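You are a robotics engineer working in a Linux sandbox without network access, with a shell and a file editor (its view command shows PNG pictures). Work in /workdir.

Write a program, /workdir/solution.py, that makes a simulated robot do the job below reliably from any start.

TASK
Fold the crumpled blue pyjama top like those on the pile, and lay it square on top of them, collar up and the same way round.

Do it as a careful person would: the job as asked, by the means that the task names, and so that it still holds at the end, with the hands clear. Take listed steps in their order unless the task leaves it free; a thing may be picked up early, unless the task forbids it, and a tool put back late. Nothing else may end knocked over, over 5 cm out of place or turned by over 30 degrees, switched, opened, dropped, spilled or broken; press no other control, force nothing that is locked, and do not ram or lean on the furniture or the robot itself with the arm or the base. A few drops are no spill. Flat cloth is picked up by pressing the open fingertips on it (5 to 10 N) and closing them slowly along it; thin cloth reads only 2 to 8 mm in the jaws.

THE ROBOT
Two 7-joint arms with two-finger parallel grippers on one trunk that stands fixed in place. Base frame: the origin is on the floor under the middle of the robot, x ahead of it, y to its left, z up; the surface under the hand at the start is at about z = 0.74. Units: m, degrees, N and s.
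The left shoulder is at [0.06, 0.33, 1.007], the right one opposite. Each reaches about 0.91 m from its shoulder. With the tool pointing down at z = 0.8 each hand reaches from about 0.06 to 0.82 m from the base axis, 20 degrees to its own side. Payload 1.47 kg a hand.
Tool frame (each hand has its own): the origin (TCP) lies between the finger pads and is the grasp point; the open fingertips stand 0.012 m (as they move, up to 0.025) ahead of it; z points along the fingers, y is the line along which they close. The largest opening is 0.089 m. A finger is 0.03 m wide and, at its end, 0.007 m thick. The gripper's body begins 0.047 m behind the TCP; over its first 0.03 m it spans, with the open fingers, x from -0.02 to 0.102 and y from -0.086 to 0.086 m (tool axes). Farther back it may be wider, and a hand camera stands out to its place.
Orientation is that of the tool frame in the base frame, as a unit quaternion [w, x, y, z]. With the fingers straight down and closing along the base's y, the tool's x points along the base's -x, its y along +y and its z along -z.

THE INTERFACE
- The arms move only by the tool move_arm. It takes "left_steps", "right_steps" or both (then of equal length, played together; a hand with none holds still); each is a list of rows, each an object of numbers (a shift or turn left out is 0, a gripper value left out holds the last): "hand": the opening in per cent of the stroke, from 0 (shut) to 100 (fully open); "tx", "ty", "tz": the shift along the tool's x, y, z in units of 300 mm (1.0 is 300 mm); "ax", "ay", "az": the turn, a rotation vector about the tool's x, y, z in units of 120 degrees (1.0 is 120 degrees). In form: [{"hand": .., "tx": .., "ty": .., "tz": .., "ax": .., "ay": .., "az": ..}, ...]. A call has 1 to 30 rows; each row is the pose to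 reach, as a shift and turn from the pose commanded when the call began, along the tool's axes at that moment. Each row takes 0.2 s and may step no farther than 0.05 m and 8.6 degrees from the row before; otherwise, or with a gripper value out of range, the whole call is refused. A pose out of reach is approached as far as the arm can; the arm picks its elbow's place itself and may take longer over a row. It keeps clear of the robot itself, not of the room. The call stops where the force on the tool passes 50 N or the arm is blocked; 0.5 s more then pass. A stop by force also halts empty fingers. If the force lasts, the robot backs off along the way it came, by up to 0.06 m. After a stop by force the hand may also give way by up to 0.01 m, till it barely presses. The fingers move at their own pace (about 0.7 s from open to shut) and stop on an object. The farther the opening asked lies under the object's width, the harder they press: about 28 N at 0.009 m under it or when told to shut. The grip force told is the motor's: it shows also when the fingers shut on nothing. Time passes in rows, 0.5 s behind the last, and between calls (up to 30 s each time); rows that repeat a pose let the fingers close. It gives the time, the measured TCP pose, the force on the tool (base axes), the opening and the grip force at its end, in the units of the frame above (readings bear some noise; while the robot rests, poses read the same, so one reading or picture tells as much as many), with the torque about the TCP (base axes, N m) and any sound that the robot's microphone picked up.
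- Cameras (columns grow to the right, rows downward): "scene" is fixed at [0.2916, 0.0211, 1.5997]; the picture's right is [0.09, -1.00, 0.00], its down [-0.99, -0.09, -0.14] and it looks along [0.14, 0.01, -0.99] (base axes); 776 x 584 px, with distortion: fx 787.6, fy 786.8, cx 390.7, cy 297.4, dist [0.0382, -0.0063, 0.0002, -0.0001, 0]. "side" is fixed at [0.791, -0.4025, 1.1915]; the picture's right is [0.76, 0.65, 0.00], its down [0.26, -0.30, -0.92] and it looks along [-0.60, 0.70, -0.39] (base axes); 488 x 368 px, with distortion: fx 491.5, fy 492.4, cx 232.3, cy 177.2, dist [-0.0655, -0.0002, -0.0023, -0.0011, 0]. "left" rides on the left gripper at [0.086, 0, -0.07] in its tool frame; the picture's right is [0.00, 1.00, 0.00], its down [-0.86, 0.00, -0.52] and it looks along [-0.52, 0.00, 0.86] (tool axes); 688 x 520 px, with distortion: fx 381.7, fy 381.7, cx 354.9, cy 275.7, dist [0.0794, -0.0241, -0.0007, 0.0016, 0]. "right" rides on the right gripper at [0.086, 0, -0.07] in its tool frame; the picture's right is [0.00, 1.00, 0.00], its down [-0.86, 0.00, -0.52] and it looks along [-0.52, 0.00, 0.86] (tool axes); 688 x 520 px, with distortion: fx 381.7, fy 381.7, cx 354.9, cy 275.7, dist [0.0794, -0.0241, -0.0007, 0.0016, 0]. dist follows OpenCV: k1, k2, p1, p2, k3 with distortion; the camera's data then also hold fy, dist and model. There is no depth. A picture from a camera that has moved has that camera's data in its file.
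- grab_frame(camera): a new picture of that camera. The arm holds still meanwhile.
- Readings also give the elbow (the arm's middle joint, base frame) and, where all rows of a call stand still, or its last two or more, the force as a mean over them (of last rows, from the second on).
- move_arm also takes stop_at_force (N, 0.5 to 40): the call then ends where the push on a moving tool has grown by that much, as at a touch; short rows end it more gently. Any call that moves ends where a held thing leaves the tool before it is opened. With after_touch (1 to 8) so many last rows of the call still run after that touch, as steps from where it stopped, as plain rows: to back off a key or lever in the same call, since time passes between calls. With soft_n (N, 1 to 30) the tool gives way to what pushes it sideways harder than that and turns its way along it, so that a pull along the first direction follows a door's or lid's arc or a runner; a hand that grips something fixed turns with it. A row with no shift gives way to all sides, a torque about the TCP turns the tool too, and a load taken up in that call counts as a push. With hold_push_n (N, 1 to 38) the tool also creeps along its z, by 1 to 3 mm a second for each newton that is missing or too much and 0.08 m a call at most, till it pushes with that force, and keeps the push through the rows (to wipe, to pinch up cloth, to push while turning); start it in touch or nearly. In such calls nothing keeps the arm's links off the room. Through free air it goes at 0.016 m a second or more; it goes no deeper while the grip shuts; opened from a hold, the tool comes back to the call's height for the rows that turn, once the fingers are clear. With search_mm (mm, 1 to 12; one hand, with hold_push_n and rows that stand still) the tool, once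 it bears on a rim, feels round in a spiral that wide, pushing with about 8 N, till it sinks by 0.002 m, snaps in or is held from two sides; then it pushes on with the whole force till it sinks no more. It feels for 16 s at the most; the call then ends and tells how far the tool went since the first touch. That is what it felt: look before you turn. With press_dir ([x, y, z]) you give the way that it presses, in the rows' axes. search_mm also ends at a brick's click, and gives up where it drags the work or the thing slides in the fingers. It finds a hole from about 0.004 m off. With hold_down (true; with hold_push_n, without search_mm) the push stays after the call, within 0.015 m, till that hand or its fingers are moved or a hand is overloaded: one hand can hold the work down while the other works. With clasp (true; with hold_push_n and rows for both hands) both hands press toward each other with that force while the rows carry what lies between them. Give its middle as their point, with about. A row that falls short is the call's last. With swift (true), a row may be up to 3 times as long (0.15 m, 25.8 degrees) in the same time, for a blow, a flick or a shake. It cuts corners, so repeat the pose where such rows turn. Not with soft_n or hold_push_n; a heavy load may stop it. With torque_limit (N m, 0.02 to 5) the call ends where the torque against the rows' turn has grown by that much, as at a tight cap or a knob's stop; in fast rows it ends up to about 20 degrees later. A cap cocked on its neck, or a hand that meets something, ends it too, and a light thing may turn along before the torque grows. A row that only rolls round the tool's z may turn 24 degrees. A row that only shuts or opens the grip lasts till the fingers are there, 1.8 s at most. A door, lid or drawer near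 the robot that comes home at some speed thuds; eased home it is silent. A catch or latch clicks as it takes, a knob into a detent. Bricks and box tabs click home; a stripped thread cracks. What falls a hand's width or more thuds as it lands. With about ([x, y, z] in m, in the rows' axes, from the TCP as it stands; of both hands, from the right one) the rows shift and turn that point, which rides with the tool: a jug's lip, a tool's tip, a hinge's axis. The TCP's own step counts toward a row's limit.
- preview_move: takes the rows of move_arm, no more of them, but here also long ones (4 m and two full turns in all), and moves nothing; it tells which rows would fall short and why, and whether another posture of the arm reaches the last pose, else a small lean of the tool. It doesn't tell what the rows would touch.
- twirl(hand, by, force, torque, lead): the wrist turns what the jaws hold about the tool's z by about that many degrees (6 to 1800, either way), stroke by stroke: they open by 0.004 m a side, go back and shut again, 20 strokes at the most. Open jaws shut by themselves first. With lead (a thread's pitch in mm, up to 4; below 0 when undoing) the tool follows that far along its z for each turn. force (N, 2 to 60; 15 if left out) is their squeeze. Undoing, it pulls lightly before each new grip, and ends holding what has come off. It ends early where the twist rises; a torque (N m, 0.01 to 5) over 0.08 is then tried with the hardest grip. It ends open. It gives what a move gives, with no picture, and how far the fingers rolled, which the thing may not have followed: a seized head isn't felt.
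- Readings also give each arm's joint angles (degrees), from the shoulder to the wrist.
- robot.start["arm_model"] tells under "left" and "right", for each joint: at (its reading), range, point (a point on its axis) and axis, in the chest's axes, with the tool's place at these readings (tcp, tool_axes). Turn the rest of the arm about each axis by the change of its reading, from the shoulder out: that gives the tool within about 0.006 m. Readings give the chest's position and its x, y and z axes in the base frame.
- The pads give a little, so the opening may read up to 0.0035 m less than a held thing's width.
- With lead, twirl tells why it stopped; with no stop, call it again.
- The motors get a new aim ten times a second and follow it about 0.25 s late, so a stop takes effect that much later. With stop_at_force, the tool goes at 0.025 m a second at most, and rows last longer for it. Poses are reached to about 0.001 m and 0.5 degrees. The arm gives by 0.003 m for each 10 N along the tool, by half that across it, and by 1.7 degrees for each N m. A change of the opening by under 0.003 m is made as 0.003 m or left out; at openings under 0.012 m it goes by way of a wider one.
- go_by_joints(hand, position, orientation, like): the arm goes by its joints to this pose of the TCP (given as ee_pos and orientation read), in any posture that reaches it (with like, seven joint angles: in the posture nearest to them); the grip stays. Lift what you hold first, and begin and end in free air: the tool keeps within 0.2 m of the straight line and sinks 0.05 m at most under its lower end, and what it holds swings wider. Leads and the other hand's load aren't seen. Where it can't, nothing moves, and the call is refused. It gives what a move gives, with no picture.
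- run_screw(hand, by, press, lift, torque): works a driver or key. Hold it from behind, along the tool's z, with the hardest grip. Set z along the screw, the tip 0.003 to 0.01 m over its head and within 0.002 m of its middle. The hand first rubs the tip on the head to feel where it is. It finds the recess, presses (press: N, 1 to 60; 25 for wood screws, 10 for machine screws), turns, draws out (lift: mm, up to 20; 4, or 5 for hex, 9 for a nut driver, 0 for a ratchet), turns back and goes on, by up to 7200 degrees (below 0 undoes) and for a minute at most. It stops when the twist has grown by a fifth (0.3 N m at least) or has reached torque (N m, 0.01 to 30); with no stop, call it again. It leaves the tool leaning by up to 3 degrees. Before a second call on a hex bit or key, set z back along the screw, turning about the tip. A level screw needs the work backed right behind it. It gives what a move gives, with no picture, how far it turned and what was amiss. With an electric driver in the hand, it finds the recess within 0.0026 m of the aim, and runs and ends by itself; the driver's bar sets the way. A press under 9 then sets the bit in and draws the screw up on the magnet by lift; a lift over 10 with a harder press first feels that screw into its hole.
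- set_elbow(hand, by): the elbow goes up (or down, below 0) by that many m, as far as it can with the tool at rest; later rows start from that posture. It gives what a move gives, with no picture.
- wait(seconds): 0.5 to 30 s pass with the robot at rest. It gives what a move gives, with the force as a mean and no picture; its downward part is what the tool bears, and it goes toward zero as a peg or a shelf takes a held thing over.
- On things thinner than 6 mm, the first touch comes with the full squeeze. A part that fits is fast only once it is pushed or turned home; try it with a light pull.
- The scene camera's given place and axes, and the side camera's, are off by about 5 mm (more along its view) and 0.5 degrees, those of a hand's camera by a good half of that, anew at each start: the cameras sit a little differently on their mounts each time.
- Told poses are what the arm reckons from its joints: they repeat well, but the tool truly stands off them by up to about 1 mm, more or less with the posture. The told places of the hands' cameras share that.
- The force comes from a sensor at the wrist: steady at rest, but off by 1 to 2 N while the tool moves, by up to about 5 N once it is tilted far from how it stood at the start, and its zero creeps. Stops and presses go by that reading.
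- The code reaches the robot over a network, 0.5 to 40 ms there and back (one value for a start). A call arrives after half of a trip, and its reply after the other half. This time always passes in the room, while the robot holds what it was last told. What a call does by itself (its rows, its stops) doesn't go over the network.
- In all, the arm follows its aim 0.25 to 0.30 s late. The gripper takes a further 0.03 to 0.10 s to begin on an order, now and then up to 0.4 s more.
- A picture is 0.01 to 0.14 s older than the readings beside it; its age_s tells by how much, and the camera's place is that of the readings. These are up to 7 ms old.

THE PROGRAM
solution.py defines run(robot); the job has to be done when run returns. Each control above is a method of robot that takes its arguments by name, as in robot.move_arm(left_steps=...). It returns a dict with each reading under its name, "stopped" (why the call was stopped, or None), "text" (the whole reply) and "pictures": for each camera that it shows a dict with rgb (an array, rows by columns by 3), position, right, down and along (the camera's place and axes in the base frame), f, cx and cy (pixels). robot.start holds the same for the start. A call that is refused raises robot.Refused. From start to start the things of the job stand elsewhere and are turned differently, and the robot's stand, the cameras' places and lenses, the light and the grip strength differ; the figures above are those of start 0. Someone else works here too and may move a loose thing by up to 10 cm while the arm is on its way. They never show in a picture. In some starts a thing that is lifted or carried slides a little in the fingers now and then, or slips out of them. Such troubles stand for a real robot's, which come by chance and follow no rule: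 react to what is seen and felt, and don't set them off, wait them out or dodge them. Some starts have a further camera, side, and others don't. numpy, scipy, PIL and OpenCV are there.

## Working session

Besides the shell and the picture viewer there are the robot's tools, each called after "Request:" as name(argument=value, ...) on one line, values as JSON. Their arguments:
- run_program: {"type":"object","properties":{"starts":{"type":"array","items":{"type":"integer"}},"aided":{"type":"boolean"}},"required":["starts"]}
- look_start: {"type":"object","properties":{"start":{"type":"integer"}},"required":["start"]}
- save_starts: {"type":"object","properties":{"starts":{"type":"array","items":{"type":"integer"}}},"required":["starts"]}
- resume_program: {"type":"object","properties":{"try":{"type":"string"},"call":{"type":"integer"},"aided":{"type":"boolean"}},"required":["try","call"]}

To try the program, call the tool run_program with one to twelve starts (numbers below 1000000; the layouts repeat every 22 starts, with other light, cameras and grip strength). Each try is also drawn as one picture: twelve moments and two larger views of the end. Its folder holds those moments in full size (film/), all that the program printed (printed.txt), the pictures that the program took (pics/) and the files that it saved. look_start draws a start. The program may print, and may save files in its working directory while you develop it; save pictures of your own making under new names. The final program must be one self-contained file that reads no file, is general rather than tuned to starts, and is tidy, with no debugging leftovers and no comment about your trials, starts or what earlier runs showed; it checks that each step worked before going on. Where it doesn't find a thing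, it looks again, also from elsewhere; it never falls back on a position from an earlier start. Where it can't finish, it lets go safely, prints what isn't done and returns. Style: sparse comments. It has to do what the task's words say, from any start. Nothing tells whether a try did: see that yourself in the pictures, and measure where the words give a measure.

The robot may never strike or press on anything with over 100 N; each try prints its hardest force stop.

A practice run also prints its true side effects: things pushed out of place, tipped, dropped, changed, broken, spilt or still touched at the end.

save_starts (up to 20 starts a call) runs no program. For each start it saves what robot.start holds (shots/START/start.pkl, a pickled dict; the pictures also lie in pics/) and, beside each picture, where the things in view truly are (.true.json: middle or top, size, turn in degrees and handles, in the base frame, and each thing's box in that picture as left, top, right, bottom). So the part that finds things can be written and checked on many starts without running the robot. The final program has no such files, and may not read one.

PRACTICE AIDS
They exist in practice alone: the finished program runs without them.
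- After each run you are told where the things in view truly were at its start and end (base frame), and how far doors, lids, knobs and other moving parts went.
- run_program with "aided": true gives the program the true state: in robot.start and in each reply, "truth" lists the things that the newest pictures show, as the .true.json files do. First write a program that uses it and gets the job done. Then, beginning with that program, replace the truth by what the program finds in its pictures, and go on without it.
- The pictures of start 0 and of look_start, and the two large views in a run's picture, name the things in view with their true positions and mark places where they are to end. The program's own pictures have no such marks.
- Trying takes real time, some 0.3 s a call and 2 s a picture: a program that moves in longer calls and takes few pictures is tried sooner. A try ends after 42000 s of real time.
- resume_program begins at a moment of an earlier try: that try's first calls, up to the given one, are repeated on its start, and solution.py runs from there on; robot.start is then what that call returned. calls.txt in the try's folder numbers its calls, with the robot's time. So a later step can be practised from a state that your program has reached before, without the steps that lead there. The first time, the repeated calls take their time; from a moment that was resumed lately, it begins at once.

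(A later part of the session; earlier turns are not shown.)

```bash
cd /workdir; cat src/c_sight.py src/d_shirt.py
```

```text
# ---------------------------------------------------------------- pictures

CELL = 0.002
MAP_X, MAP_Y = np.arange(0.1, 1.15, CELL), np.arange(-1.1, 1.1, CELL)
HAND_CAMERA = np.array([0.086, 0.0, -0.07 - TIP])


def to_cells(points):
    """Base x, y -> column, row of the table map."""
    return (np.asarray(points)[..., ::-1] - [MAP_Y[0], MAP_X[0]]) / CELL


def from_cells(cells):
    return (np.asarray(cells, float) * CELL + [MAP_Y[0], MAP_X[0]])[..., ::-1]


def sample(layer, points, order=1):
    cells = to_cells(points)
    return ndimage.map_coordinates(layer, [cells[..., 1], cells[..., 0]], order=order, mode='nearest')


def project(picture, points):
    offset = (points - picture['position']).astype(np.float32)
    depth = np.maximum(offset @ picture['along'].astype(np.float32), 1e-3)
    x, y = (offset @ picture[k].astype(np.float32) / depth for k in ('right', 'down'))
    k1, k2, p1, p2, k3 = map(float, picture.get('dist', np.zeros(5)))
    r2 = np.minimum(x * x + y * y, 2.0)
    gain = 1 + r2 * (k1 + r2 * (k2 + r2 * k3))
    u = picture['cx'] + picture['f'] * (x * gain + 2 * p1 * x * y + p2 * (r2 + 2 * x * x))
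    v = picture['cy'] + picture.get('fy', picture['f']) * (y * gain + p1 * (r2 + 2 * y * y) + 2 * p2 * x * y)
    return u.astype(np.float32), v.astype(np.float32)


def unproject(picture, pixels, z):
    lens = np.array([[picture['f'], 0, picture['cx']], [0, picture.get('fy', picture['f']), picture['cy']], [0, 0, 1]])
    flat = cv2.undistortPoints(np.asarray(pixels, float).reshape(-1, 1, 2), lens,
                               np.asarray(picture.get('dist', np.zeros(5)), float))[:, 0]
    rays = picture['along'] + flat[:, :1] * picture['right'] + flat[:, 1:] * picture['down']
    return (picture['position'] + rays * (z - picture['position'][2]) / rays[:, 2:])[:, :2]


def past_fingers(picture):
    """The pixels of a hand camera's picture that the open fingers leave free."""
    rows, columns = picture['rgb'].shape[:2]
    free = np.zeros((rows, columns), np.uint8)
    free[5:-3, 3:-3] = 1
    for side in (1, -1):
        edge = np.array([[0.32, 0.135], [0.255, 0.33], [0.34, 0.8], [1.2, 0.8], [0.52, 0.135]]) * [side, 1]
        cv2.fillPoly(free, [np.int32(edge * picture['f'] + [picture['cx'], picture['cy']])], 0)
    return free


def blueness(rgb):
    r, g, b = cv2.split(cv2.GaussianBlur(rgb.astype(np.float32), (0, 0), 0.8))
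    return np.clip(0.5 + (b - 0.8 * r - 0.2 * g - 3) / (b + r + 14) * 4 - 0.1, 0, 1)


def greenness(rgb):
    r, g, b = cv2.split(cv2.GaussianBlur(rgb.astype(np.float32), (0, 0), 0.8))
    return np.clip(0.5 + (g - np.maximum(r, b) - 2) / (g + 14) * 6, 0, 1)


def print_warmth(rgb):
    """How warm the colour is where blue cloth lies round it."""
    cloth = cv2.morphologyEx(np.uint8(blueness(rgb) > 0.5), cv2.MORPH_CLOSE, np.ones((15, 15), np.uint8))
    cloth = cv2.erode(np.uint8(ndimage.binary_fill_holes(cloth)), np.ones((5, 5), np.uint8))
    r, g, b = cv2.split(cv2.GaussianBlur(rgb.astype(np.float32), (0, 0), 0.8))
    return np.where(cloth, (np.minimum(r, 1.2 * g) - b) / (b + r + 14), np.float32(-0.3))


def plain(rgb):
    """One where the picture shows a warm, even surface."""
    soft = np.log(cv2.GaussianBlur(rgb.astype(np.float32), (0, 0), 1.5) + 12)
    slope = np.hypot(cv2.Sobel(soft, -1, 1, 0), cv2.Sobel(soft, -1, 0, 1)).max(2) / 8
    return ((slope < 0.011) & (soft[..., 0] > soft[..., 2])).astype(np.float32)


class Map:
    """Hand camera pictures laid on a level plane."""

    def __init__(self, pictures, z):
        self.pictures = pictures
        plane = np.stack([*np.meshgrid(MAP_X, MAP_Y, indexing='ij'), np.full((len(MAP_X), len(MAP_Y)), z)], -1)
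        self.lookups, self.weights = [], []
        for picture in pictures:
            lookup = project(picture, plane)
            steep = (picture['position'][2] - z) / length(plane - picture['position'])
            self.lookups.append(lookup)
            self.weights.append(cv2.remap(past_fingers(picture), *lookup, cv2.INTER_NEAREST) * steep ** 12)
        self.seen = sum(self.weights) > 0

    def layers(self, measure):
        return [cv2.remap(measure(p['rgb']), *lookup, cv2.INTER_LINEAR)
                for p, lookup in zip(self.pictures, self.lookups)]

    def layer(self, measure):
        return sum(w * part for w, part in zip(self.weights, self.layers(measure))) / (sum(self.weights) + 1e-12)


def grown(mask, by):
    """The mask widened by so many metres, or shrunk if below zero."""
    size = 2 * round(abs(by) / CELL) + 1
    disc = cv2.getStructuringElement(cv2.MORPH_ELLIPSE, (size, size))
    return (cv2.dilate if by > 0 else cv2.erode)(mask.astype(np.uint8), disc) > 0


def largest(mask):
    labels, count = ndimage.label(mask)
    return labels == 1 + np.argmax(np.bincount(labels.ravel())[1:]) if count else mask


def solid(mask):
    return ndimage.binary_fill_holes(largest(grown(grown(grown(mask, -0.002), 0.006), -0.004)))


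def resample(loop, spacing):
    loop = np.vstack([loop, loop[:1]])
    run = np.r_[0, np.cumsum(length(np.diff(loop, axis=0)))]
    marks = np.arange(0, run[-1], spacing)
    return np.c_[np.interp(marks, run, loop[:, 0]), np.interp(marks, run, loop[:, 1])]


def signed_distance(mask):
    mask = mask.astype(np.uint8)
    outside, inside = (cv2.distanceTransform(m, cv2.DIST_L2, 5) for m in (1 - mask, mask))
    return np.where(mask, 0.5 - inside, outside - 0.5) * CELL


class Blob:
    """A silhouette on the map; cloth that hangs over the table's brink is not part of it."""

    def __init__(self, mask, brink):
        self.mask, self.brink = mask, brink
        self.motif = None
        self.area = mask.sum() * CELL ** 2
        self.centre = from_cells(np.argwhere(mask).mean(0)[::-1])
        self.distance = signed_distance(mask)
        contour = max(cv2.findContours(mask.astype(np.uint8), cv2.RETR_EXTERNAL, cv2.CHAIN_APPROX_NONE)[0], key=len)
        smooth = ndimage.gaussian_filter1d(from_cells(contour[:, 0]), 1.0, axis=0, mode='wrap')
        self.outline = resample(smooth, 0.003)

    def with_motif(self, warm):
        """The silhouette with the light print of the top's front in it, if that shows."""
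        inside = self.distance < -0.005
        light = warm > np.median(warm[inside]) + 0.13
        if (light & inside).sum() * CELL ** 2 < 6e-5:
            return self
        notch = grown(grown(self.mask, 0.04), -0.04) & grown(light & inside, 0.045)
        whole = Blob(self.mask | notch, self.brink)
        whole.motif = from_cells(np.median(np.argwhere(light & (whole.distance < -0.005)), 0)[::-1])
        return whole

    def tips(self, arm=9):
        """Convex corners of the outline as (point, inward direction, angle), sharpest first."""
        before, after = (unit(np.roll(self.outline, k, 0) - self.outline) for k in (arm, -arm))
        inward = unit(before + after)
        angle = np.degrees(np.arccos(np.clip((before * after).sum(1), -1, 1)))
        angle[sample(self.distance, self.outline + 0.008 * inward) > 0] = 180
        sharpest = (angle == ndimage.minimum_filter1d(angle, 13, mode='wrap')) & (angle < 145)
        return sorted(((self.outline[i], inward[i], angle[i]) for i in np.flatnonzero(sharpest)), key=lambda t: t[2])

    def ends(self):
        """The two points of the outline that lie farthest apart."""
        apart = length(self.outline[:, None] - self.outline)
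        return self.outline[list(np.unravel_index(np.argmax(apart), apart.shape))]

    def inward(self, point, reach=0.05):
        cloth = from_cells(np.argwhere(self.mask)[:, ::-1])
        return unit(cloth[length(cloth - point) < reach].mean(0) - point)

    def corner(self, guess, inward, within):
        """The outermost point of the outline near a guess."""
        away = length(self.outline - guess)
        near = away < max(within, away.min() + 0.015)
        return self.outline[near][np.argmin((self.outline[near] - guess) @ inward + 0.25 * away[near])]

    def edge(self, origin, outward, span):
        """The straight line along the outline's side beyond a stretch through the origin: middle and normal."""
        along = across(outward)
        marks = np.linspace(-span / 2, span / 2, 25)
        rays = origin + marks[:, None, None] * along + np.arange(0, 0.35, 0.001)[:, None] * outward
        inside = sample(self.distance, rays) < 0
        reach = (inside * np.arange(inside.shape[1])).max(1) * 0.001
        slope, middle = stats.theilslopes(reach, marks, method='joint')[:2]
        return origin + middle * outward, unit(outward - slope * along)


class Box:
    """The rectangle of a folded top; its axis points to the collar."""

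    def __init__(self, blob, axis):
        self.blob, self.centre = blob, blob.centre
        for _ in range(2):
            (left, left_way), (right, right_way) = (blob.edge(self.centre, s * across(axis), 0.12) for s in (1, -1))
            axis = unit(across(right_way - left_way))
            self.centre = (left + right) / 2
        self.axis, self.width = axis, (left - right) @ across(axis)
        along = (blob.outline - self.centre) @ axis
        foot = (blob.edge(self.centre, -axis, 0.12)[0] - self.centre) @ axis
        self.length = along.max() - foot
        self.centre = self.centre + axis * (along.max() + foot) / 2
        self.fill = blob.area / (self.width * self.length)
        self.spill = (abs(self.own(blob.outline)) - [self.length / 2, self.width / 2]).max()

    def own(self, points):
        return turned(points - self.centre, -heading(self.axis))

    def place(self, along, aside=0.0):
        return self.centre + along * self.axis + aside * across(self.axis)

    def corners(self):
        return np.array([self.place(a * self.length, b * self.width) for a in (0.5, -0.5) for b in (0.5, -0.5)])


def collar_way(blob):
    """The way to a folded top's collar: the end of its long axis that has the emptier corners."""
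    corners = cv2.boxPoints(cv2.minAreaRect(blob.outline.astype(np.float32)))
    axis = unit(max(np.diff(corners[:3], axis=0), key=length))
    empty = sample(blob.distance, corners) * np.sign((corners - blob.centre) @ axis)
    return axis * np.sign(empty.sum())


# ---------------------------------------------------------------- the top's pattern

HALF_PATTERN = np.array([[0, -0.208], [0.155, -0.208], [0.157, 0.046], [0.196, 0.038], [0.241, 0.113],
                         [0.19, 0.148], [0.14, 0.175], [0.05, 0.215], [0, 0.205]])
PATTERN = np.vstack([HALF_PATTERN, HALF_PATTERN[-2:0:-1] * [-1, 1]])
PATTERN_RIM = resample(PATTERN, 0.025)
FINE_RIM = resample(PATTERN, 0.008)
HEM_LINE, COLLAR_LINE = HALF_PATTERN[:, 1].min(), HALF_PATTERN[:, 1].max()
MOTIF = np.array([0.0, 0.076])
CORNERS = {(name, side): (HALF_PATTERN[corner] * [side, 1], unit(np.multiply(inward, [side, 1])))
           for side in (1, -1) for name, corner, inward in (('hem', 1, (-1, 1)), ('cuff', 4, (-1, -0.15)))}
UNFOLDED = 1.0


def pattern_layer():
    mask = np.zeros((501, 501), np.uint8)
    cv2.fillPoly(mask, [np.int32(np.round((PATTERN / CELL + 250) * 16))], 1, shift=4)
    return signed_distance(mask)


PATTERN_DISTANCE = pattern_layer()


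def pattern_distance(points):
    cells = points / CELL + 250
    return ndimage.map_coordinates(PATTERN_DISTANCE, [cells[..., 1], cells[..., 0]], order=1, mode='nearest')


def mirrored(points, normal, offset):
    return points - 2 * (dot(points, normal) - offset)[..., None] * normal


def folded(points, normal, offset):
    return points - 2 * np.maximum(dot(points, normal) - offset, 0)[..., None] * normal


def loss(errors):
    return np.log1p((errors / 0.008) ** 2).mean(-1)


def best_guess(misfits, guesses):
    """Robust least squares from several guesses at once."""
    steps = np.array([0.002, 0.002, 0.6, 0.6, 0.002])
    for _ in range(20):
        errors = misfits(guesses)
        slopes = np.stack([misfits(guesses + s) - errors for s in np.diag(steps)], -1)
        weighted = (slopes / (1 + (errors[..., None] / 0.008) ** 2)).transpose(0, 2, 1)
        change = np.linalg.solve(weighted @ slopes + 1e-6 * np.eye(5), weighted @ errors[..., None])
        guesses = guesses - change[..., 0] * steps
    errors = misfits(guesses)
    best = np.argmin(loss(errors))
    return guesses[best], errors[best]


def rim_misfits(guesses, blob, rim):
    """For rows of x, y, turn, heading and offset of a crease: how far the rim lies outside the silhouette."""
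    rim = guesses[:, None, :2] + turned(folded(rim, way(guesses[:, 3:4]), guesses[:, 4:5]), guesses[:, 2:3])
    hanging = np.maximum(blob.brink + 0.006 - rim[..., 0], 0)
    rim[..., 0] += hanging
    outside = sample(blob.distance, rim)
    free = np.where(guesses[:, 4:5] > UNFOLDED / 2, 0.09, 0.03)
    return np.where(hanging > 0, np.maximum(outside, 0), outside) + 0.25 * np.maximum(hanging - free, 0)


def misfits(guesses, blob, outline):
    """How far the pattern lies outside the silhouette, and the outline off the pattern's."""
    normal, offset = way(guesses[:, 3:4]), guesses[:, 4:5]
    points = turned(outline - guesses[:, None, :2], -guesses[:, 2:3])
    layers = np.minimum(pattern_distance(points), pattern_distance(mirrored(points, normal, offset)))
    apart = np.maximum(layers, dot(points, normal) - offset)
    return np.c_[np.maximum(rim_misfits(guesses, blob, PATTERN_RIM), 0),
                 np.where(outline[:, 0] < blob.brink + 0.008, np.maximum(apart, 0), apart)]


class Fit:
    """The pattern, flat or folded once, laid over a silhouette."""

    def __init__(self, blob, guess, errors):
        self.blob, self.guess = blob, guess
        self.centre, self.turn, self.normal, self.offset = guess[:2], guess[2], way(guess[3]), guess[4]
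        self.error, self.worst = loss(errors), abs(errors).max()

    @classmethod
    def search(cls, blob, guesses):
        outline, guesses = resample(blob.outline, 0.018), np.array(guesses, float)
        guesses = guesses[np.argsort(loss(misfits(guesses, blob, outline[::2])))[:40]]
        return cls(blob, *best_guess(lambda g: misfits(g, blob, outline), guesses))

    @classmethod
    def flat(cls, blob):
        return cls.search(blob, [[*blob.centre, turn, 0, UNFOLDED] for turn in range(0, 360, 15)])

    @classmethod
    def creased(cls, blob):
        grid = np.stack(np.meshgrid(*[np.arange(-0.25, 0.25, 0.015)] * 2), -1).reshape(-1, 2)
        cloth = grid[pattern_distance(grid) < 0]
        guesses = []
        for crease, offset in itertools.product(range(-90, 270, 15), np.arange(0, 0.2, 0.03)):
            normal = way(crease)
            points = folded(cloth, normal, offset)
            twice = pattern_distance(mirrored(cloth, normal, offset)) < 0
            middle = np.average(points, 0, 1 / (1 + twice))
            guesses += [[*(blob.centre - turned(middle, turn)), turn, crease, offset] for turn in range(0, 360, 15)]
        return cls.search(blob, guesses)

    def followed(self, blob, crease, normal):
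        """The flat fit, moved along with the part of the outline that a fold has left as it was."""
        outline = resample(self.blob.outline, 0.008)
        rim = self.own(outline[((outline - crease) @ normal < -0.025) & (outline[:, 0] > blob.brink + 0.008)])
        return Fit(blob, *best_guess(lambda g: rim_misfits(g, blob, rim), self.guess[None]))

    def place(self, points):
        return self.centre + turned(folded(np.asarray(points, float), self.normal, self.offset), self.turn)

    def own(self, points):
        return turned(points - self.centre, -self.turn)

    def missing(self, points):
        return rim_misfits(self.guess[None], self.blob, np.atleast_2d(points))[0]

    def crease_distance(self, point):
        """How far the point lies in the part that is turned over."""
        return point @ self.normal - self.offset

    def doubled(self, point):
        return pattern_distance(mirrored(point, self.normal, self.offset)[None])[0] < 0.015

    def front_chance(self):
        """The chance that the part which isn't turned over lies front up."""
        shows = 1.0 if self.blob.motif is not None else 0.3 if self.doubled(MOTIF) else 0.0
        return 0.5 - (shows - 0.5) * np.clip(self.crease_distance(MOTIF) / 0.025, -1, 1)

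    def agrees(self):
        return self.blob.motif is None or length(self.blob.motif - self.place(MOTIF)) < 0.06
```

```bash
cd /workdir; cat src/e_eyes.py src/g_spread.py
```

```text
# ---------------------------------------------------------------- looking and feeling

class Bench:
    """What is known of the table and the pile."""

    def __init__(self, robot, arms):
        self.robot, self.arms = robot, arms
        self.height = TABLE_HEIGHT
        self.pile_height = TABLE_HEIGHT + 0.04
        self.edge = 0.0
        self.sides = (-1.0, 1.0)
        self.pile = self.pile_mask = self.middle = self.workplace = self.surface = None
        self.roomy = self.clear = self.off_pile = None

    def viewpoint(self, hand, target, aside, height=0.6):
        """The pose from which the hand's camera sees the target above the fingers."""
        shoulder = self.arms.shoulder[hand]
        y = np.clip(target[1] + aside, shoulder[1] - 0.4, shoulder[1] + 0.4)
        x = np.clip(target[0] - height / 5, 0.43, 0.56 + (0.6 - height) / 2)
        pose = np.array([x, y, self.height + height, 0, 19 + math.degrees(math.atan2(target[0] - x, height)), 0])
        pose[:3] -= tool_axes(pose)[0] @ HAND_CAMERA
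        return pose

    def shoot(self, poses):
        for hand, pose in poses.items():
            if self.arms.elbow_astray(hand) or abs(self.arms.state[hand + '_joint angles'][6]) > 165:
                self.arms.unwind(hand, self.arms.parked(hand))
        self.arms.travel({hand: [pose] for hand, pose in poses.items()}, STROKE)
        return [self.robot.grab_frame(camera=hand)['pictures'][hand] for hand in poses]

    def overview(self, target, spread=0.135):
        poses = {h: self.viewpoint(h, target, SIDE[h] * spread) for h in HANDS}
        return self.shoot(poses)

    def silhouette(self, pictures, measure, z):
        """The largest patch of a colour, and a place at its rim that no picture shows."""
        view = Map(pictures, z)
        mask = solid((view.layer(measure) > 0.5) & (MAP_X > self.edge)[:, None])
        if mask.sum() * CELL ** 2 < 0.008:
            return view, None, None
        hidden = np.argwhere(grown(mask, 0.006) & ~view.seen)
        return view, Blob(mask, self.edge), from_cells(hidden[len(hidden) // 2][::-1]) if len(hidden) else None

    def find(self, pictures, measure, z, name):
        """Look from further places till the patch is seen whole."""
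        pictures = list(pictures)
        sweep = [(x, y) for y in (0.0, -0.45, 0.45) for x in (0.4, 0.75)]
        for tries in range(len(sweep) + 3):
            view, blob, hidden = self.silhouette(pictures, measure, z)
            if blob and (hidden is None or tries >= 3 + 6 - len(sweep)):
                return view, blob
            if not blob and not sweep:
                break
            pictures += self.overview(hidden if blob else sweep.pop(0))
        raise GiveUp(f'the {name} was not found')

    def survey(self):
        y = np.mean([self.arms.pose(h)[1] for h in HANDS])
        for hand in HANDS:
            self.arms.unwind(hand, self.viewpoint(hand, (0.72, y), SIDE[hand] * 0.2))
        pictures = self.overview((0.72, y), 0.2) + self.overview((0.32, y), 0.2)
        view, heap = self.find(pictures, blueness, self.height + 0.01, 'blue top')
        view, green = self.find(view.pictures, greenness, self.pile_height, 'pile')
        view = Map(view.pictures, self.height)
        known = grown(heap.mask, 0.035) | grown(green.mask, 0.045)
        even = grown(grown(view.layer(plain) > 0.5, 0.002), -0.002)
        patches = ndimage.label(grown(even & ~known, -0.01))[0]
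        touching = np.bincount(patches[grown(known, 0.02)])
        touching[0] = 0
        table = grown(np.isin(patches, np.flatnonzero(touching > 0.2 * touching.max())), 0.01)
        columns = table[:, table.any(0) & ~grown(known, 0.01).any(0)]
        self.edge = np.median(MAP_X[columns.argmax(0)]) - 0.005
        self.surface = grown(grown(table | known | (MAP_X < self.edge + 0.02)[:, None], 0.014), -0.014)
        self.roomy = signed_distance(self.surface)
        self.sides = MAP_Y[table.any(0)][[0, -1]]
        for hand, side in zip(HANDS, self.sides[::-1]):
            self.arms.elbow_room[hand] = max(ELBOW_ROOM, SIDE[hand] * (side - self.arms.shoulder[hand][1]))
        self.note_pile(green.mask)
        self.middle = heap.centre
        self.feel_table(heap)
        self.feel_pile(green.centre)

    def note_pile(self, mask):
        self.pile_mask, self.off_pile = mask, signed_distance(mask)
        self.clear = signed_distance(self.surface & ~grown(mask, 0.02))
        line = np.c_[np.full(len(MAP_Y), max(self.edge + 0.2, 0.5)), MAP_Y]
        cramped = excess(sample(self.clear, line) + 0.22, 0.05) + self.off_table_sides(line)
        self.workplace = line[np.argmin(cramped + (MAP_Y / 0.3) ** 2)]

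    def off_table_sides(self, points):
        """A cost of having a raised hand near the table's ends, beyond which nothing is known."""
        return excess(np.maximum(self.sides[0] - points[..., 1], points[..., 1] - self.sides[1]) + 0.3, 0.06)

    def crease_strain(self, corners):
        """A cost of having the folded top's crease between these corners, where a finger has to get under it."""
        return (excess(sample(self.clear, corners) + 0.045, 0.012) + excess(self.edge + 0.04 - corners[..., 0], 0.01)).max(0)

    def floor(self, point):
        """The highest that the surface under cloth seen at this point may be."""
        return self.pile_height if sample(self.off_pile, point[None])[0] < 0.03 else self.height

    def nearest_hand(self, point):
        return min(HANDS, key=lambda h: length(point - self.arms.shoulder[h][:2]))

    def alone(self, hand):
        """Get the other hand out of the way."""
        other, = set(HANDS) - {hand}
        self.arms.travel({other: [self.arms.parked(other)]})

    def touch(self, point, top):
        """The height of the surface at a point, felt from above."""
        hand = self.nearest_hand(point)
        self.alone(hand)
        pose = self.arms.leaned(hand, np.r_[point, top, self.arms.bearing(hand, point), 0, 0])[0]
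        self.arms.travel({hand: [shifted(pose, z=0.08), pose]}, 0.0)
        self.arms.play({hand: [shifted(pose, z=-d) for d in np.arange(0.003, 0.09, 0.003)]}, stop_at_force=2)
        felt, touched = self.arms.pose(hand), self.arms.state['stopped']
        self.arms.move({hand: [shifted(felt, z=0.12)]}, STROKE)
        if not touched:
            raise GiveUp('the surface was not felt')
        return felt[2] - overhang(felt, 0.0)

    def feel_table(self, heap):
        ring = heap.centre + way(np.arange(0, 360, 15)) * (length(heap.outline - heap.centre).max() + 0.05)
        ring = ring[(sample(self.clear, ring) < -0.04) & (ring[:, 0] > self.edge + 0.05)]
        if len(ring):
            spot = min(ring, key=lambda p: self.arms.strain(self.nearest_hand(p), p))
            felt = self.touch(spot, self.height + 0.03)
            if abs(felt - self.height) < 0.015:
                self.height = felt

    def feel_pile(self, near):
        for _ in range(3):
            self.measure_pile(near)
            near = self.pile.centre
            felt = self.touch(near, self.height + 0.085)
            if felt > self.height + 0.015:
                self.pile_height = felt
                return
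        raise GiveUp('the pile was not felt')

    def close_views(self, point, z):
        hand = self.nearest_hand(point)
        self.alone(hand)
        return [self.shoot({hand: self.viewpoint(hand, point, aside, 0.42 + z - self.height)})[0]
                for aside in (0.11, -0.11)]

    def measure_pile(self, near):
        view, green = self.find(self.close_views(near, self.pile_height), greenness, self.pile_height, 'pile')
        self.pile = Box(green, collar_way(green))
        self.note_pile(green.mask)

    def blue(self, pictures, z):
        view, blob = self.find(pictures, blueness, z, 'blue top')
        return view, blob.with_motif(np.where(view.seen, view.layer(print_warmth), -1))

    def look(self, thickness=0.006):
        """The blue top's silhouette."""
        target = (np.clip(self.middle[0], self.edge + 0.22, self.edge + 0.3), self.middle[1])
        view, blob = self.blue(self.overview(target), self.height + thickness)
        self.middle = blob.centre
        green = solid(Map(view.pictures, self.pile_height).layer(greenness) > 0.5)
        if green.sum() > 0.8 * self.pile_mask.sum():
            self.note_pile(green)
        return blob

    def look_on_pile(self):
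        """The folded top's rectangle on the pile."""
        z = self.pile_height + 0.012
        view, blob = self.blue(self.close_views(self.pile.centre, z), z)
        green = Map(view.pictures, self.pile_height).layer(greenness) > 0.5
        stray = largest(grown(green & (self.off_pile > 0.012) & (self.off_pile < 0.12), -0.002))
        if stray.sum() * CELL ** 2 > 5e-4:
            self.note_pile(self.pile_mask | grown(stray, 0.016))
            raise Trouble('the pile has been moved')
        return Box(blob, self.pile.axis)

# ---------------------------------------------------------------- spreading

NEARLY_FLAT = 0.112
HEM, CUFFS = (('hem', 1), ('hem', -1)), (('cuff', 1), ('cuff', -1))
SIDES = {side: (('hem', side), ('cuff', side)) for side in (1, -1)}
# For each pair of corners that the top can hang from: the way up, the chance that it then comes to lie flat,
# and how far its corners are spoilt after that.
Hold = collections.namedtuple('Hold', 'upward flat spoils')
HOLDS = {SIDES[1]: Hold(way(-7), 0.85, dict.fromkeys(SIDES[1], 0.4)),
         SIDES[-1]: Hold(way(187), 0.85, dict.fromkeys(SIDES[-1], 0.4)),
         HEM: Hold(way(-90), 0.6, dict.fromkeys(HEM + CUFFS, 0.4)),
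         CUFFS: Hold(way(90), 0.0, dict.fromkeys(CUFFS, 2.5))}
HELD_AT = {'hem': np.array([0.132, -0.184]), 'cuff': np.array([0.207, 0.108])}
STEP_COST, FLAW_COST = 12, {'hem': 14, 'cuff': 10}
STRIP = np.array([[0.23, 0], [0.03, 0.08], [-0.23, 0.05], [-0.23, -0.05], [0.03, -0.08]])
PULLS = (0.0, 0.06, 0.12, 0.18)
TIP_INSET, EDGE_INSET = 0.022, 0.013
NECK_RIM = FINE_RIM[(abs(FINE_RIM[:, 0]) < 0.1) & (FINE_RIM[:, 1] > 0)]
HEM_RIM = FINE_RIM[(abs(FINE_RIM[:, 0]) < 0.07) & (FINE_RIM[:, 1] < 0)]


def spot_inside(blob, tip, inward, closing=None, inset=TIP_INSET, **more):
    """A spot just inside a tip of the cloth, and on the table."""
    depths = np.arange(inset, 0.1, 0.003)
    points = tip + depths[:, None] * inward
    good = (points[:, 0] > blob.brink + 0.02) & (sample(blob.distance, points) < -0.008)
    return Spot(points[np.argmax(good)], inward, inward if closing is None else closing, **more)


def pulling(distance):
    return 15 * distance + (distance > 0)


def opposite(names):
    return tuple((kind, -side) for kind, side in names)


def turned_over(names):
    """The hold by which the same corners are known once the top lies on its other face."""
    return opposite(names) if opposite(names) in HOLDS else names


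def held_points(names):
    return np.array([HELD_AT[kind] * [side, 1] for kind, side in names])


def hang_from(held, upward):
    return Hang(held, folded(PATTERN, upward, (held @ upward).max() + 0.04), upward)


class Outlook:
    """For each placement of the spread top: what the rest of the job is likely to cost."""

    def __init__(self, arms, bench, hands):
        self.arms, self.bench = arms, bench
        self.place = place = Placements(bench)
        self.folding = self.folding_strain(place)
        lays, picks, lines, holds = {}, {}, {}, {}
        for names, hold in HOLDS.items():
            costs = hands.lay_costs(hang_from(held_points(names), hold.upward), place)
            points, hanging = self.corner_picks(place, names)
            for order in (1, -1):
                pair = names[::order]
                holds[pair], lays[pair] = names, costs[HANDS[::order]]
                picks[pair] = arms.pair_strain(*points[::order]) + hanging
                lines[pair] = TURNS + heading(np.subtract(*held_points(pair)))
        self.onward = {state: np.full(len(place.turn), 80.0) for state in itertools.product(HOLDS, (0, 1))}
        for _ in range(4):
            best = {(pair, down): (lays[pair] + self.rest(names, down, HOLDS[names].flat)).reshape(-1, len(TURNS)).min(0)
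                    for pair, names in holds.items() for down in (0, 1)}
            steps = {}
            for pair, down in best:
                cost = np.min([(best[laid, face] + twisting(lines[laid] - lines[pair][:, None])).min(1)
                               for laid, face in ((pair, down), (opposite(pair), 1 - down))], 0)
                steps[pair, down] = STEP_COST + picks[pair] + np.resize(cost, len(place.turn))
            self.onward = {(names, down): np.min(
                [steps[pair, down] + sum(FLAW_COST[n[0]] * HOLDS[names].spoils.get(n, 0) for n in pair) for pair in holds], 0)
                for names, down in self.onward}

    def rest(self, names, down, flat):
        """The cost after a hold, given the chances that the top then lies face down and flat."""
        face_up, face_down = self.onward[names, 0], self.onward[names, 1]
        return (1 - down) * face_up + down * (flat * np.minimum(self.folding, face_down) + (1 - flat) * face_down)

    def two_hands(self, picks, goals=None):
        """The strain of two hands pinching at a pair of points and going on to another, whichever hand takes which."""
        def strain(order):
            onward = 0 if goals is None else self.arms.pair_strain(*goals[::order], self.bench.height)
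            return self.arms.pair_strain(*picks[::order]) + 0.5 * onward
        return np.minimum(strain(1), strain(-1))

    def one_hand(self, picks, goals):
        return np.minimum(*(self.arms.strain(h, picks) + 0.5 * self.arms.strain(h, goals, self.bench.height)
                            for h in HANDS))

    def nearness(self, shape):
        reach = np.minimum(*(self.arms.strain(h, self.place(shape)) for h in HANDS)).clip(0, 6).max(0)
        return reach + excess(length(self.place.centre - self.bench.workplace), 0.08)

    def corner_picks(self, place, names):
        """Where the corners of a flat top are pinched, and a cost for what of them hangs over the brink."""
        points = place(held_points(names) * 1.05)
        hanging = np.maximum(self.bench.edge + 0.025 - points[..., 0], 0)
        points[..., 0] += hanging
        return points, sum(excess(part, 0.008 if kind == 'hem' else 0.025) for part, (kind, _) in zip(hanging, names))

    def folding_strain(self, place):
        def pair(half, along):
            return place([[half, along], [-half, along]])
        cost = np.min([self.two_hands(pair(0.064, -0.195), pair(0.064, 0.15 - pull)) + pulling(pull)
                       + self.bench.crease_strain(pair(0.09, -0.02 - pull))
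                       + self.one_hand(pair(0, -pull)[0], self.bench.pile.centre).clip(0, 20)
                       + 50 * (pair(0.064, -0.16 - pull)[..., 0].min(0) < 0.23) for pull in PULLS], 0)
        for side, names in SIDES.items():
            (picks, hanging), goals = self.corner_picks(place, names), place([[side * 0.03, -0.19], [-side * 0.02, 0.11]])
            cost += hanging + np.minimum(self.two_hands(picks, goals), 8 + self.one_hand(picks, goals).sum(0))
        return cost + excess(self.bench.edge + 0.02 - pair(0.14, 0.175)[..., 0], 0.01).max(0)


def roughness(fit):
    """The cost of folding the top as it lies; tucked sleeves and a turned-up hem end inside the bundle."""
    hem, cuffs = (fit.missing([CORNERS[n][0] for n in names]) for names in (HEM, CUFFS))
    return (excess(hem - 0.02, 0.008).sum() + excess(cuffs - 0.025, 0.011).sum() + excess(fit.error - 0.6, 0.08)
            + excess(fit.missing(HEM_RIM).max() - 0.012, 0.007) + excess(fit.missing(NECK_RIM).max() - 0.008, 0.0015))


class Spreader:
    """Works on the top till it lies flat, face down and within reach."""

    def __init__(self, arms, bench, hands):
        self.arms, self.bench, self.hands = arms, bench, hands
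        self.moves, self.misses = [], 0
        self.chance = np.random.default_rng(0)

    def corner_spot(self, fit, name, upward):
        """The spot at a corner, the point of the pattern that is then held, and how far the corner is spoilt."""
        corner, inward = CORNERS[name]
        creased = abs(fit.crease_distance(corner)) < 0.04
        tucked = name[0] == 'cuff' and not creased and fit.missing(corner)[0] > 0.025
        if tucked:
            inward = np.array([-0.8 * name[1], -0.6])
        guess = fit.place(corner)
        way_in = unit(fit.place(corner + 0.03 * inward) - guess)
        tip = fit.blob.corner(guess, way_in, 0.08 if tucked else 0.045)
        if creased:
            spot = spot_inside(fit.blob, tip, fit.blob.inward(tip))
            return spot, corner + 0.04 * inward, 2
        if name[0] == 'hem':
            spot = spot_inside(fit.blob, tip, way_in, unit(guess - fit.place(corner - 0.02 * upward)), care=0.6)
        else:
            spot = spot_inside(fit.blob, tip, way_in)
        held = fit.own(spot.point + 0.012 * way_in)
        if fit.crease_distance(corner) > 0:
            held = mirrored(held, fit.normal, fit.offset)
        short = length(spot.point - guess) - TIP_INSET
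        return spot, held, np.clip((short - 0.012) / 0.03, 0.4 * self.hands.just_held(spot.point), 1)

    def plan_hold(self, outlook, fit, names):
        """Hang the top from two of its corners and lay it out."""
        inside = [CORNERS[n][0] + 0.02 * CORNERS[n][1] for n in names]
        if any(fit.doubled(p) and abs(fit.crease_distance(p)) > 0.04 for p in inside):
            return None
        hold, front = HOLDS[names], fit.front_chance()
        spots, held, flaws = zip(*(self.corner_spot(fit, n, hold.upward) for n in names))
        hang, flat = hang_from(np.array(held), hold.upward), hold.flat * (1 - 0.45 * max(flaws))
        plan = self.hands.plan_lay(spots, outlook.place, [(hang, outlook.rest(names, 1 - front, flat)),
                                                          (hang.flipped(), outlook.rest(turned_over(names), front, flat))])
        spoilt = sum(FLAW_COST[kind] * flaw for (kind, _), flaw in zip(names, flaws))
        return plan and plan._replace(cost=STEP_COST + plan.cost + spoilt + 4 * self.moves[-4:].count(names))

    def plan_pair(self, outlook, blob, tips):
        """Hang the cloth from two tips of which nothing more is known."""
        spots = [spot_inside(blob, tip, blob.inward(tip), thickness=0.007) for tip in tips]
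        half, depth = (0.23, 0.33) if length(tips[0] - tips[1]) > 0.36 else (0.21, 0.43)
        shape = np.array([[half, 0], [0.15, -depth], [-0.15, -depth], [-half, 0]]) + [0, 0.11]
        later = outlook.nearness(shape) + 0.5 * outlook.rest(CUFFS, 0.5, 0)
        return self.hands.plan_lay(spots, outlook.place, [(Hang(shape[[0, 3]], shape, way(90)), later)])

    def plan_strip(self, outlook, blob, tip):
        """Hang the cloth from one tip and draw it out long."""
        later = outlook.two_hands(outlook.place([[0.23, 0], [-0.19, 0]])) + 0.5 * outlook.nearness(STRIP)
        spot = spot_inside(blob, tip, blob.inward(tip), thickness=0.007)
        return self.hands.plan_lay([spot], outlook.place, [(Hang(STRIP[:1], STRIP, way(0)), later)])

    def untangle(self, outlook, blob):
        """For a top whose lie isn't understood: draw it out from a fresh tip, then hang it from both ends."""
        ends, before = blob.ends(), self.moves[-1] if self.moves else None
        if length(ends[1] - ends[0]) > {'strip': 0.3, 'ends': np.inf, None: np.inf}.get(before, 0.4):
            plan = self.plan_pair(outlook, blob, ends)
            if plan:
                return 'ends', plan
        tips = [tip for tip, _, _ in blob.tips()] + list(ends)
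        doubt = min(0.02 * len(self.moves), 0.4)
        tips.sort(key=lambda tip: 0.1 * self.hands.just_held(tip)
                  - length(tip - blob.centre) * self.chance.uniform(1 - doubt, 1))
        for tip in tips + list(blob.outline[::20]):
            plan = self.plan_strip(outlook, blob, tip)
            if plan:
                return 'strip', plan
        raise GiveUp('no part of the top is within reach')

    def next_move(self, blob, foldable):
        """The kind of step that is due, with its plan or, for folding, the fit."""
        outlook, fit, folding = Outlook(self.arms, self.bench, self.hands), Fit.flat(blob), np.inf
        if blob.area < NEARLY_FLAT or fit.error > 1.4 or fit.worst > 0.09:
            fit = Fit.creased(blob)
            if fit.error > 0.7 or fit.worst > 0.06 or not fit.agrees():
                return self.untangle(outlook, blob)
        elif blob.motif is None and foldable(fit):
            folding = roughness(fit) + outlook.folding_strain(lambda points: fit.place(points)[:, None])[0] - 6 * self.misses
            self.misses += 1
        plans = [(names, plan) for names in HOLDS if (plan := self.plan_hold(outlook, fit, names))]
        if folding < min([90] + [plan.cost for _, plan in plans]):
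            return 'fold', fit
        return min(plans, key=lambda pair: pair[1].cost) if plans else self.untangle(outlook, blob)

    def spread(self, foldable):
        self.misses = 0
        while True:
            kind, plan = self.next_move(self.bench.look(), foldable)
            self.moves.append(kind)
            if kind == 'fold':
                return plan
            self.hands.attempt(self.hands.lay, plan)
```

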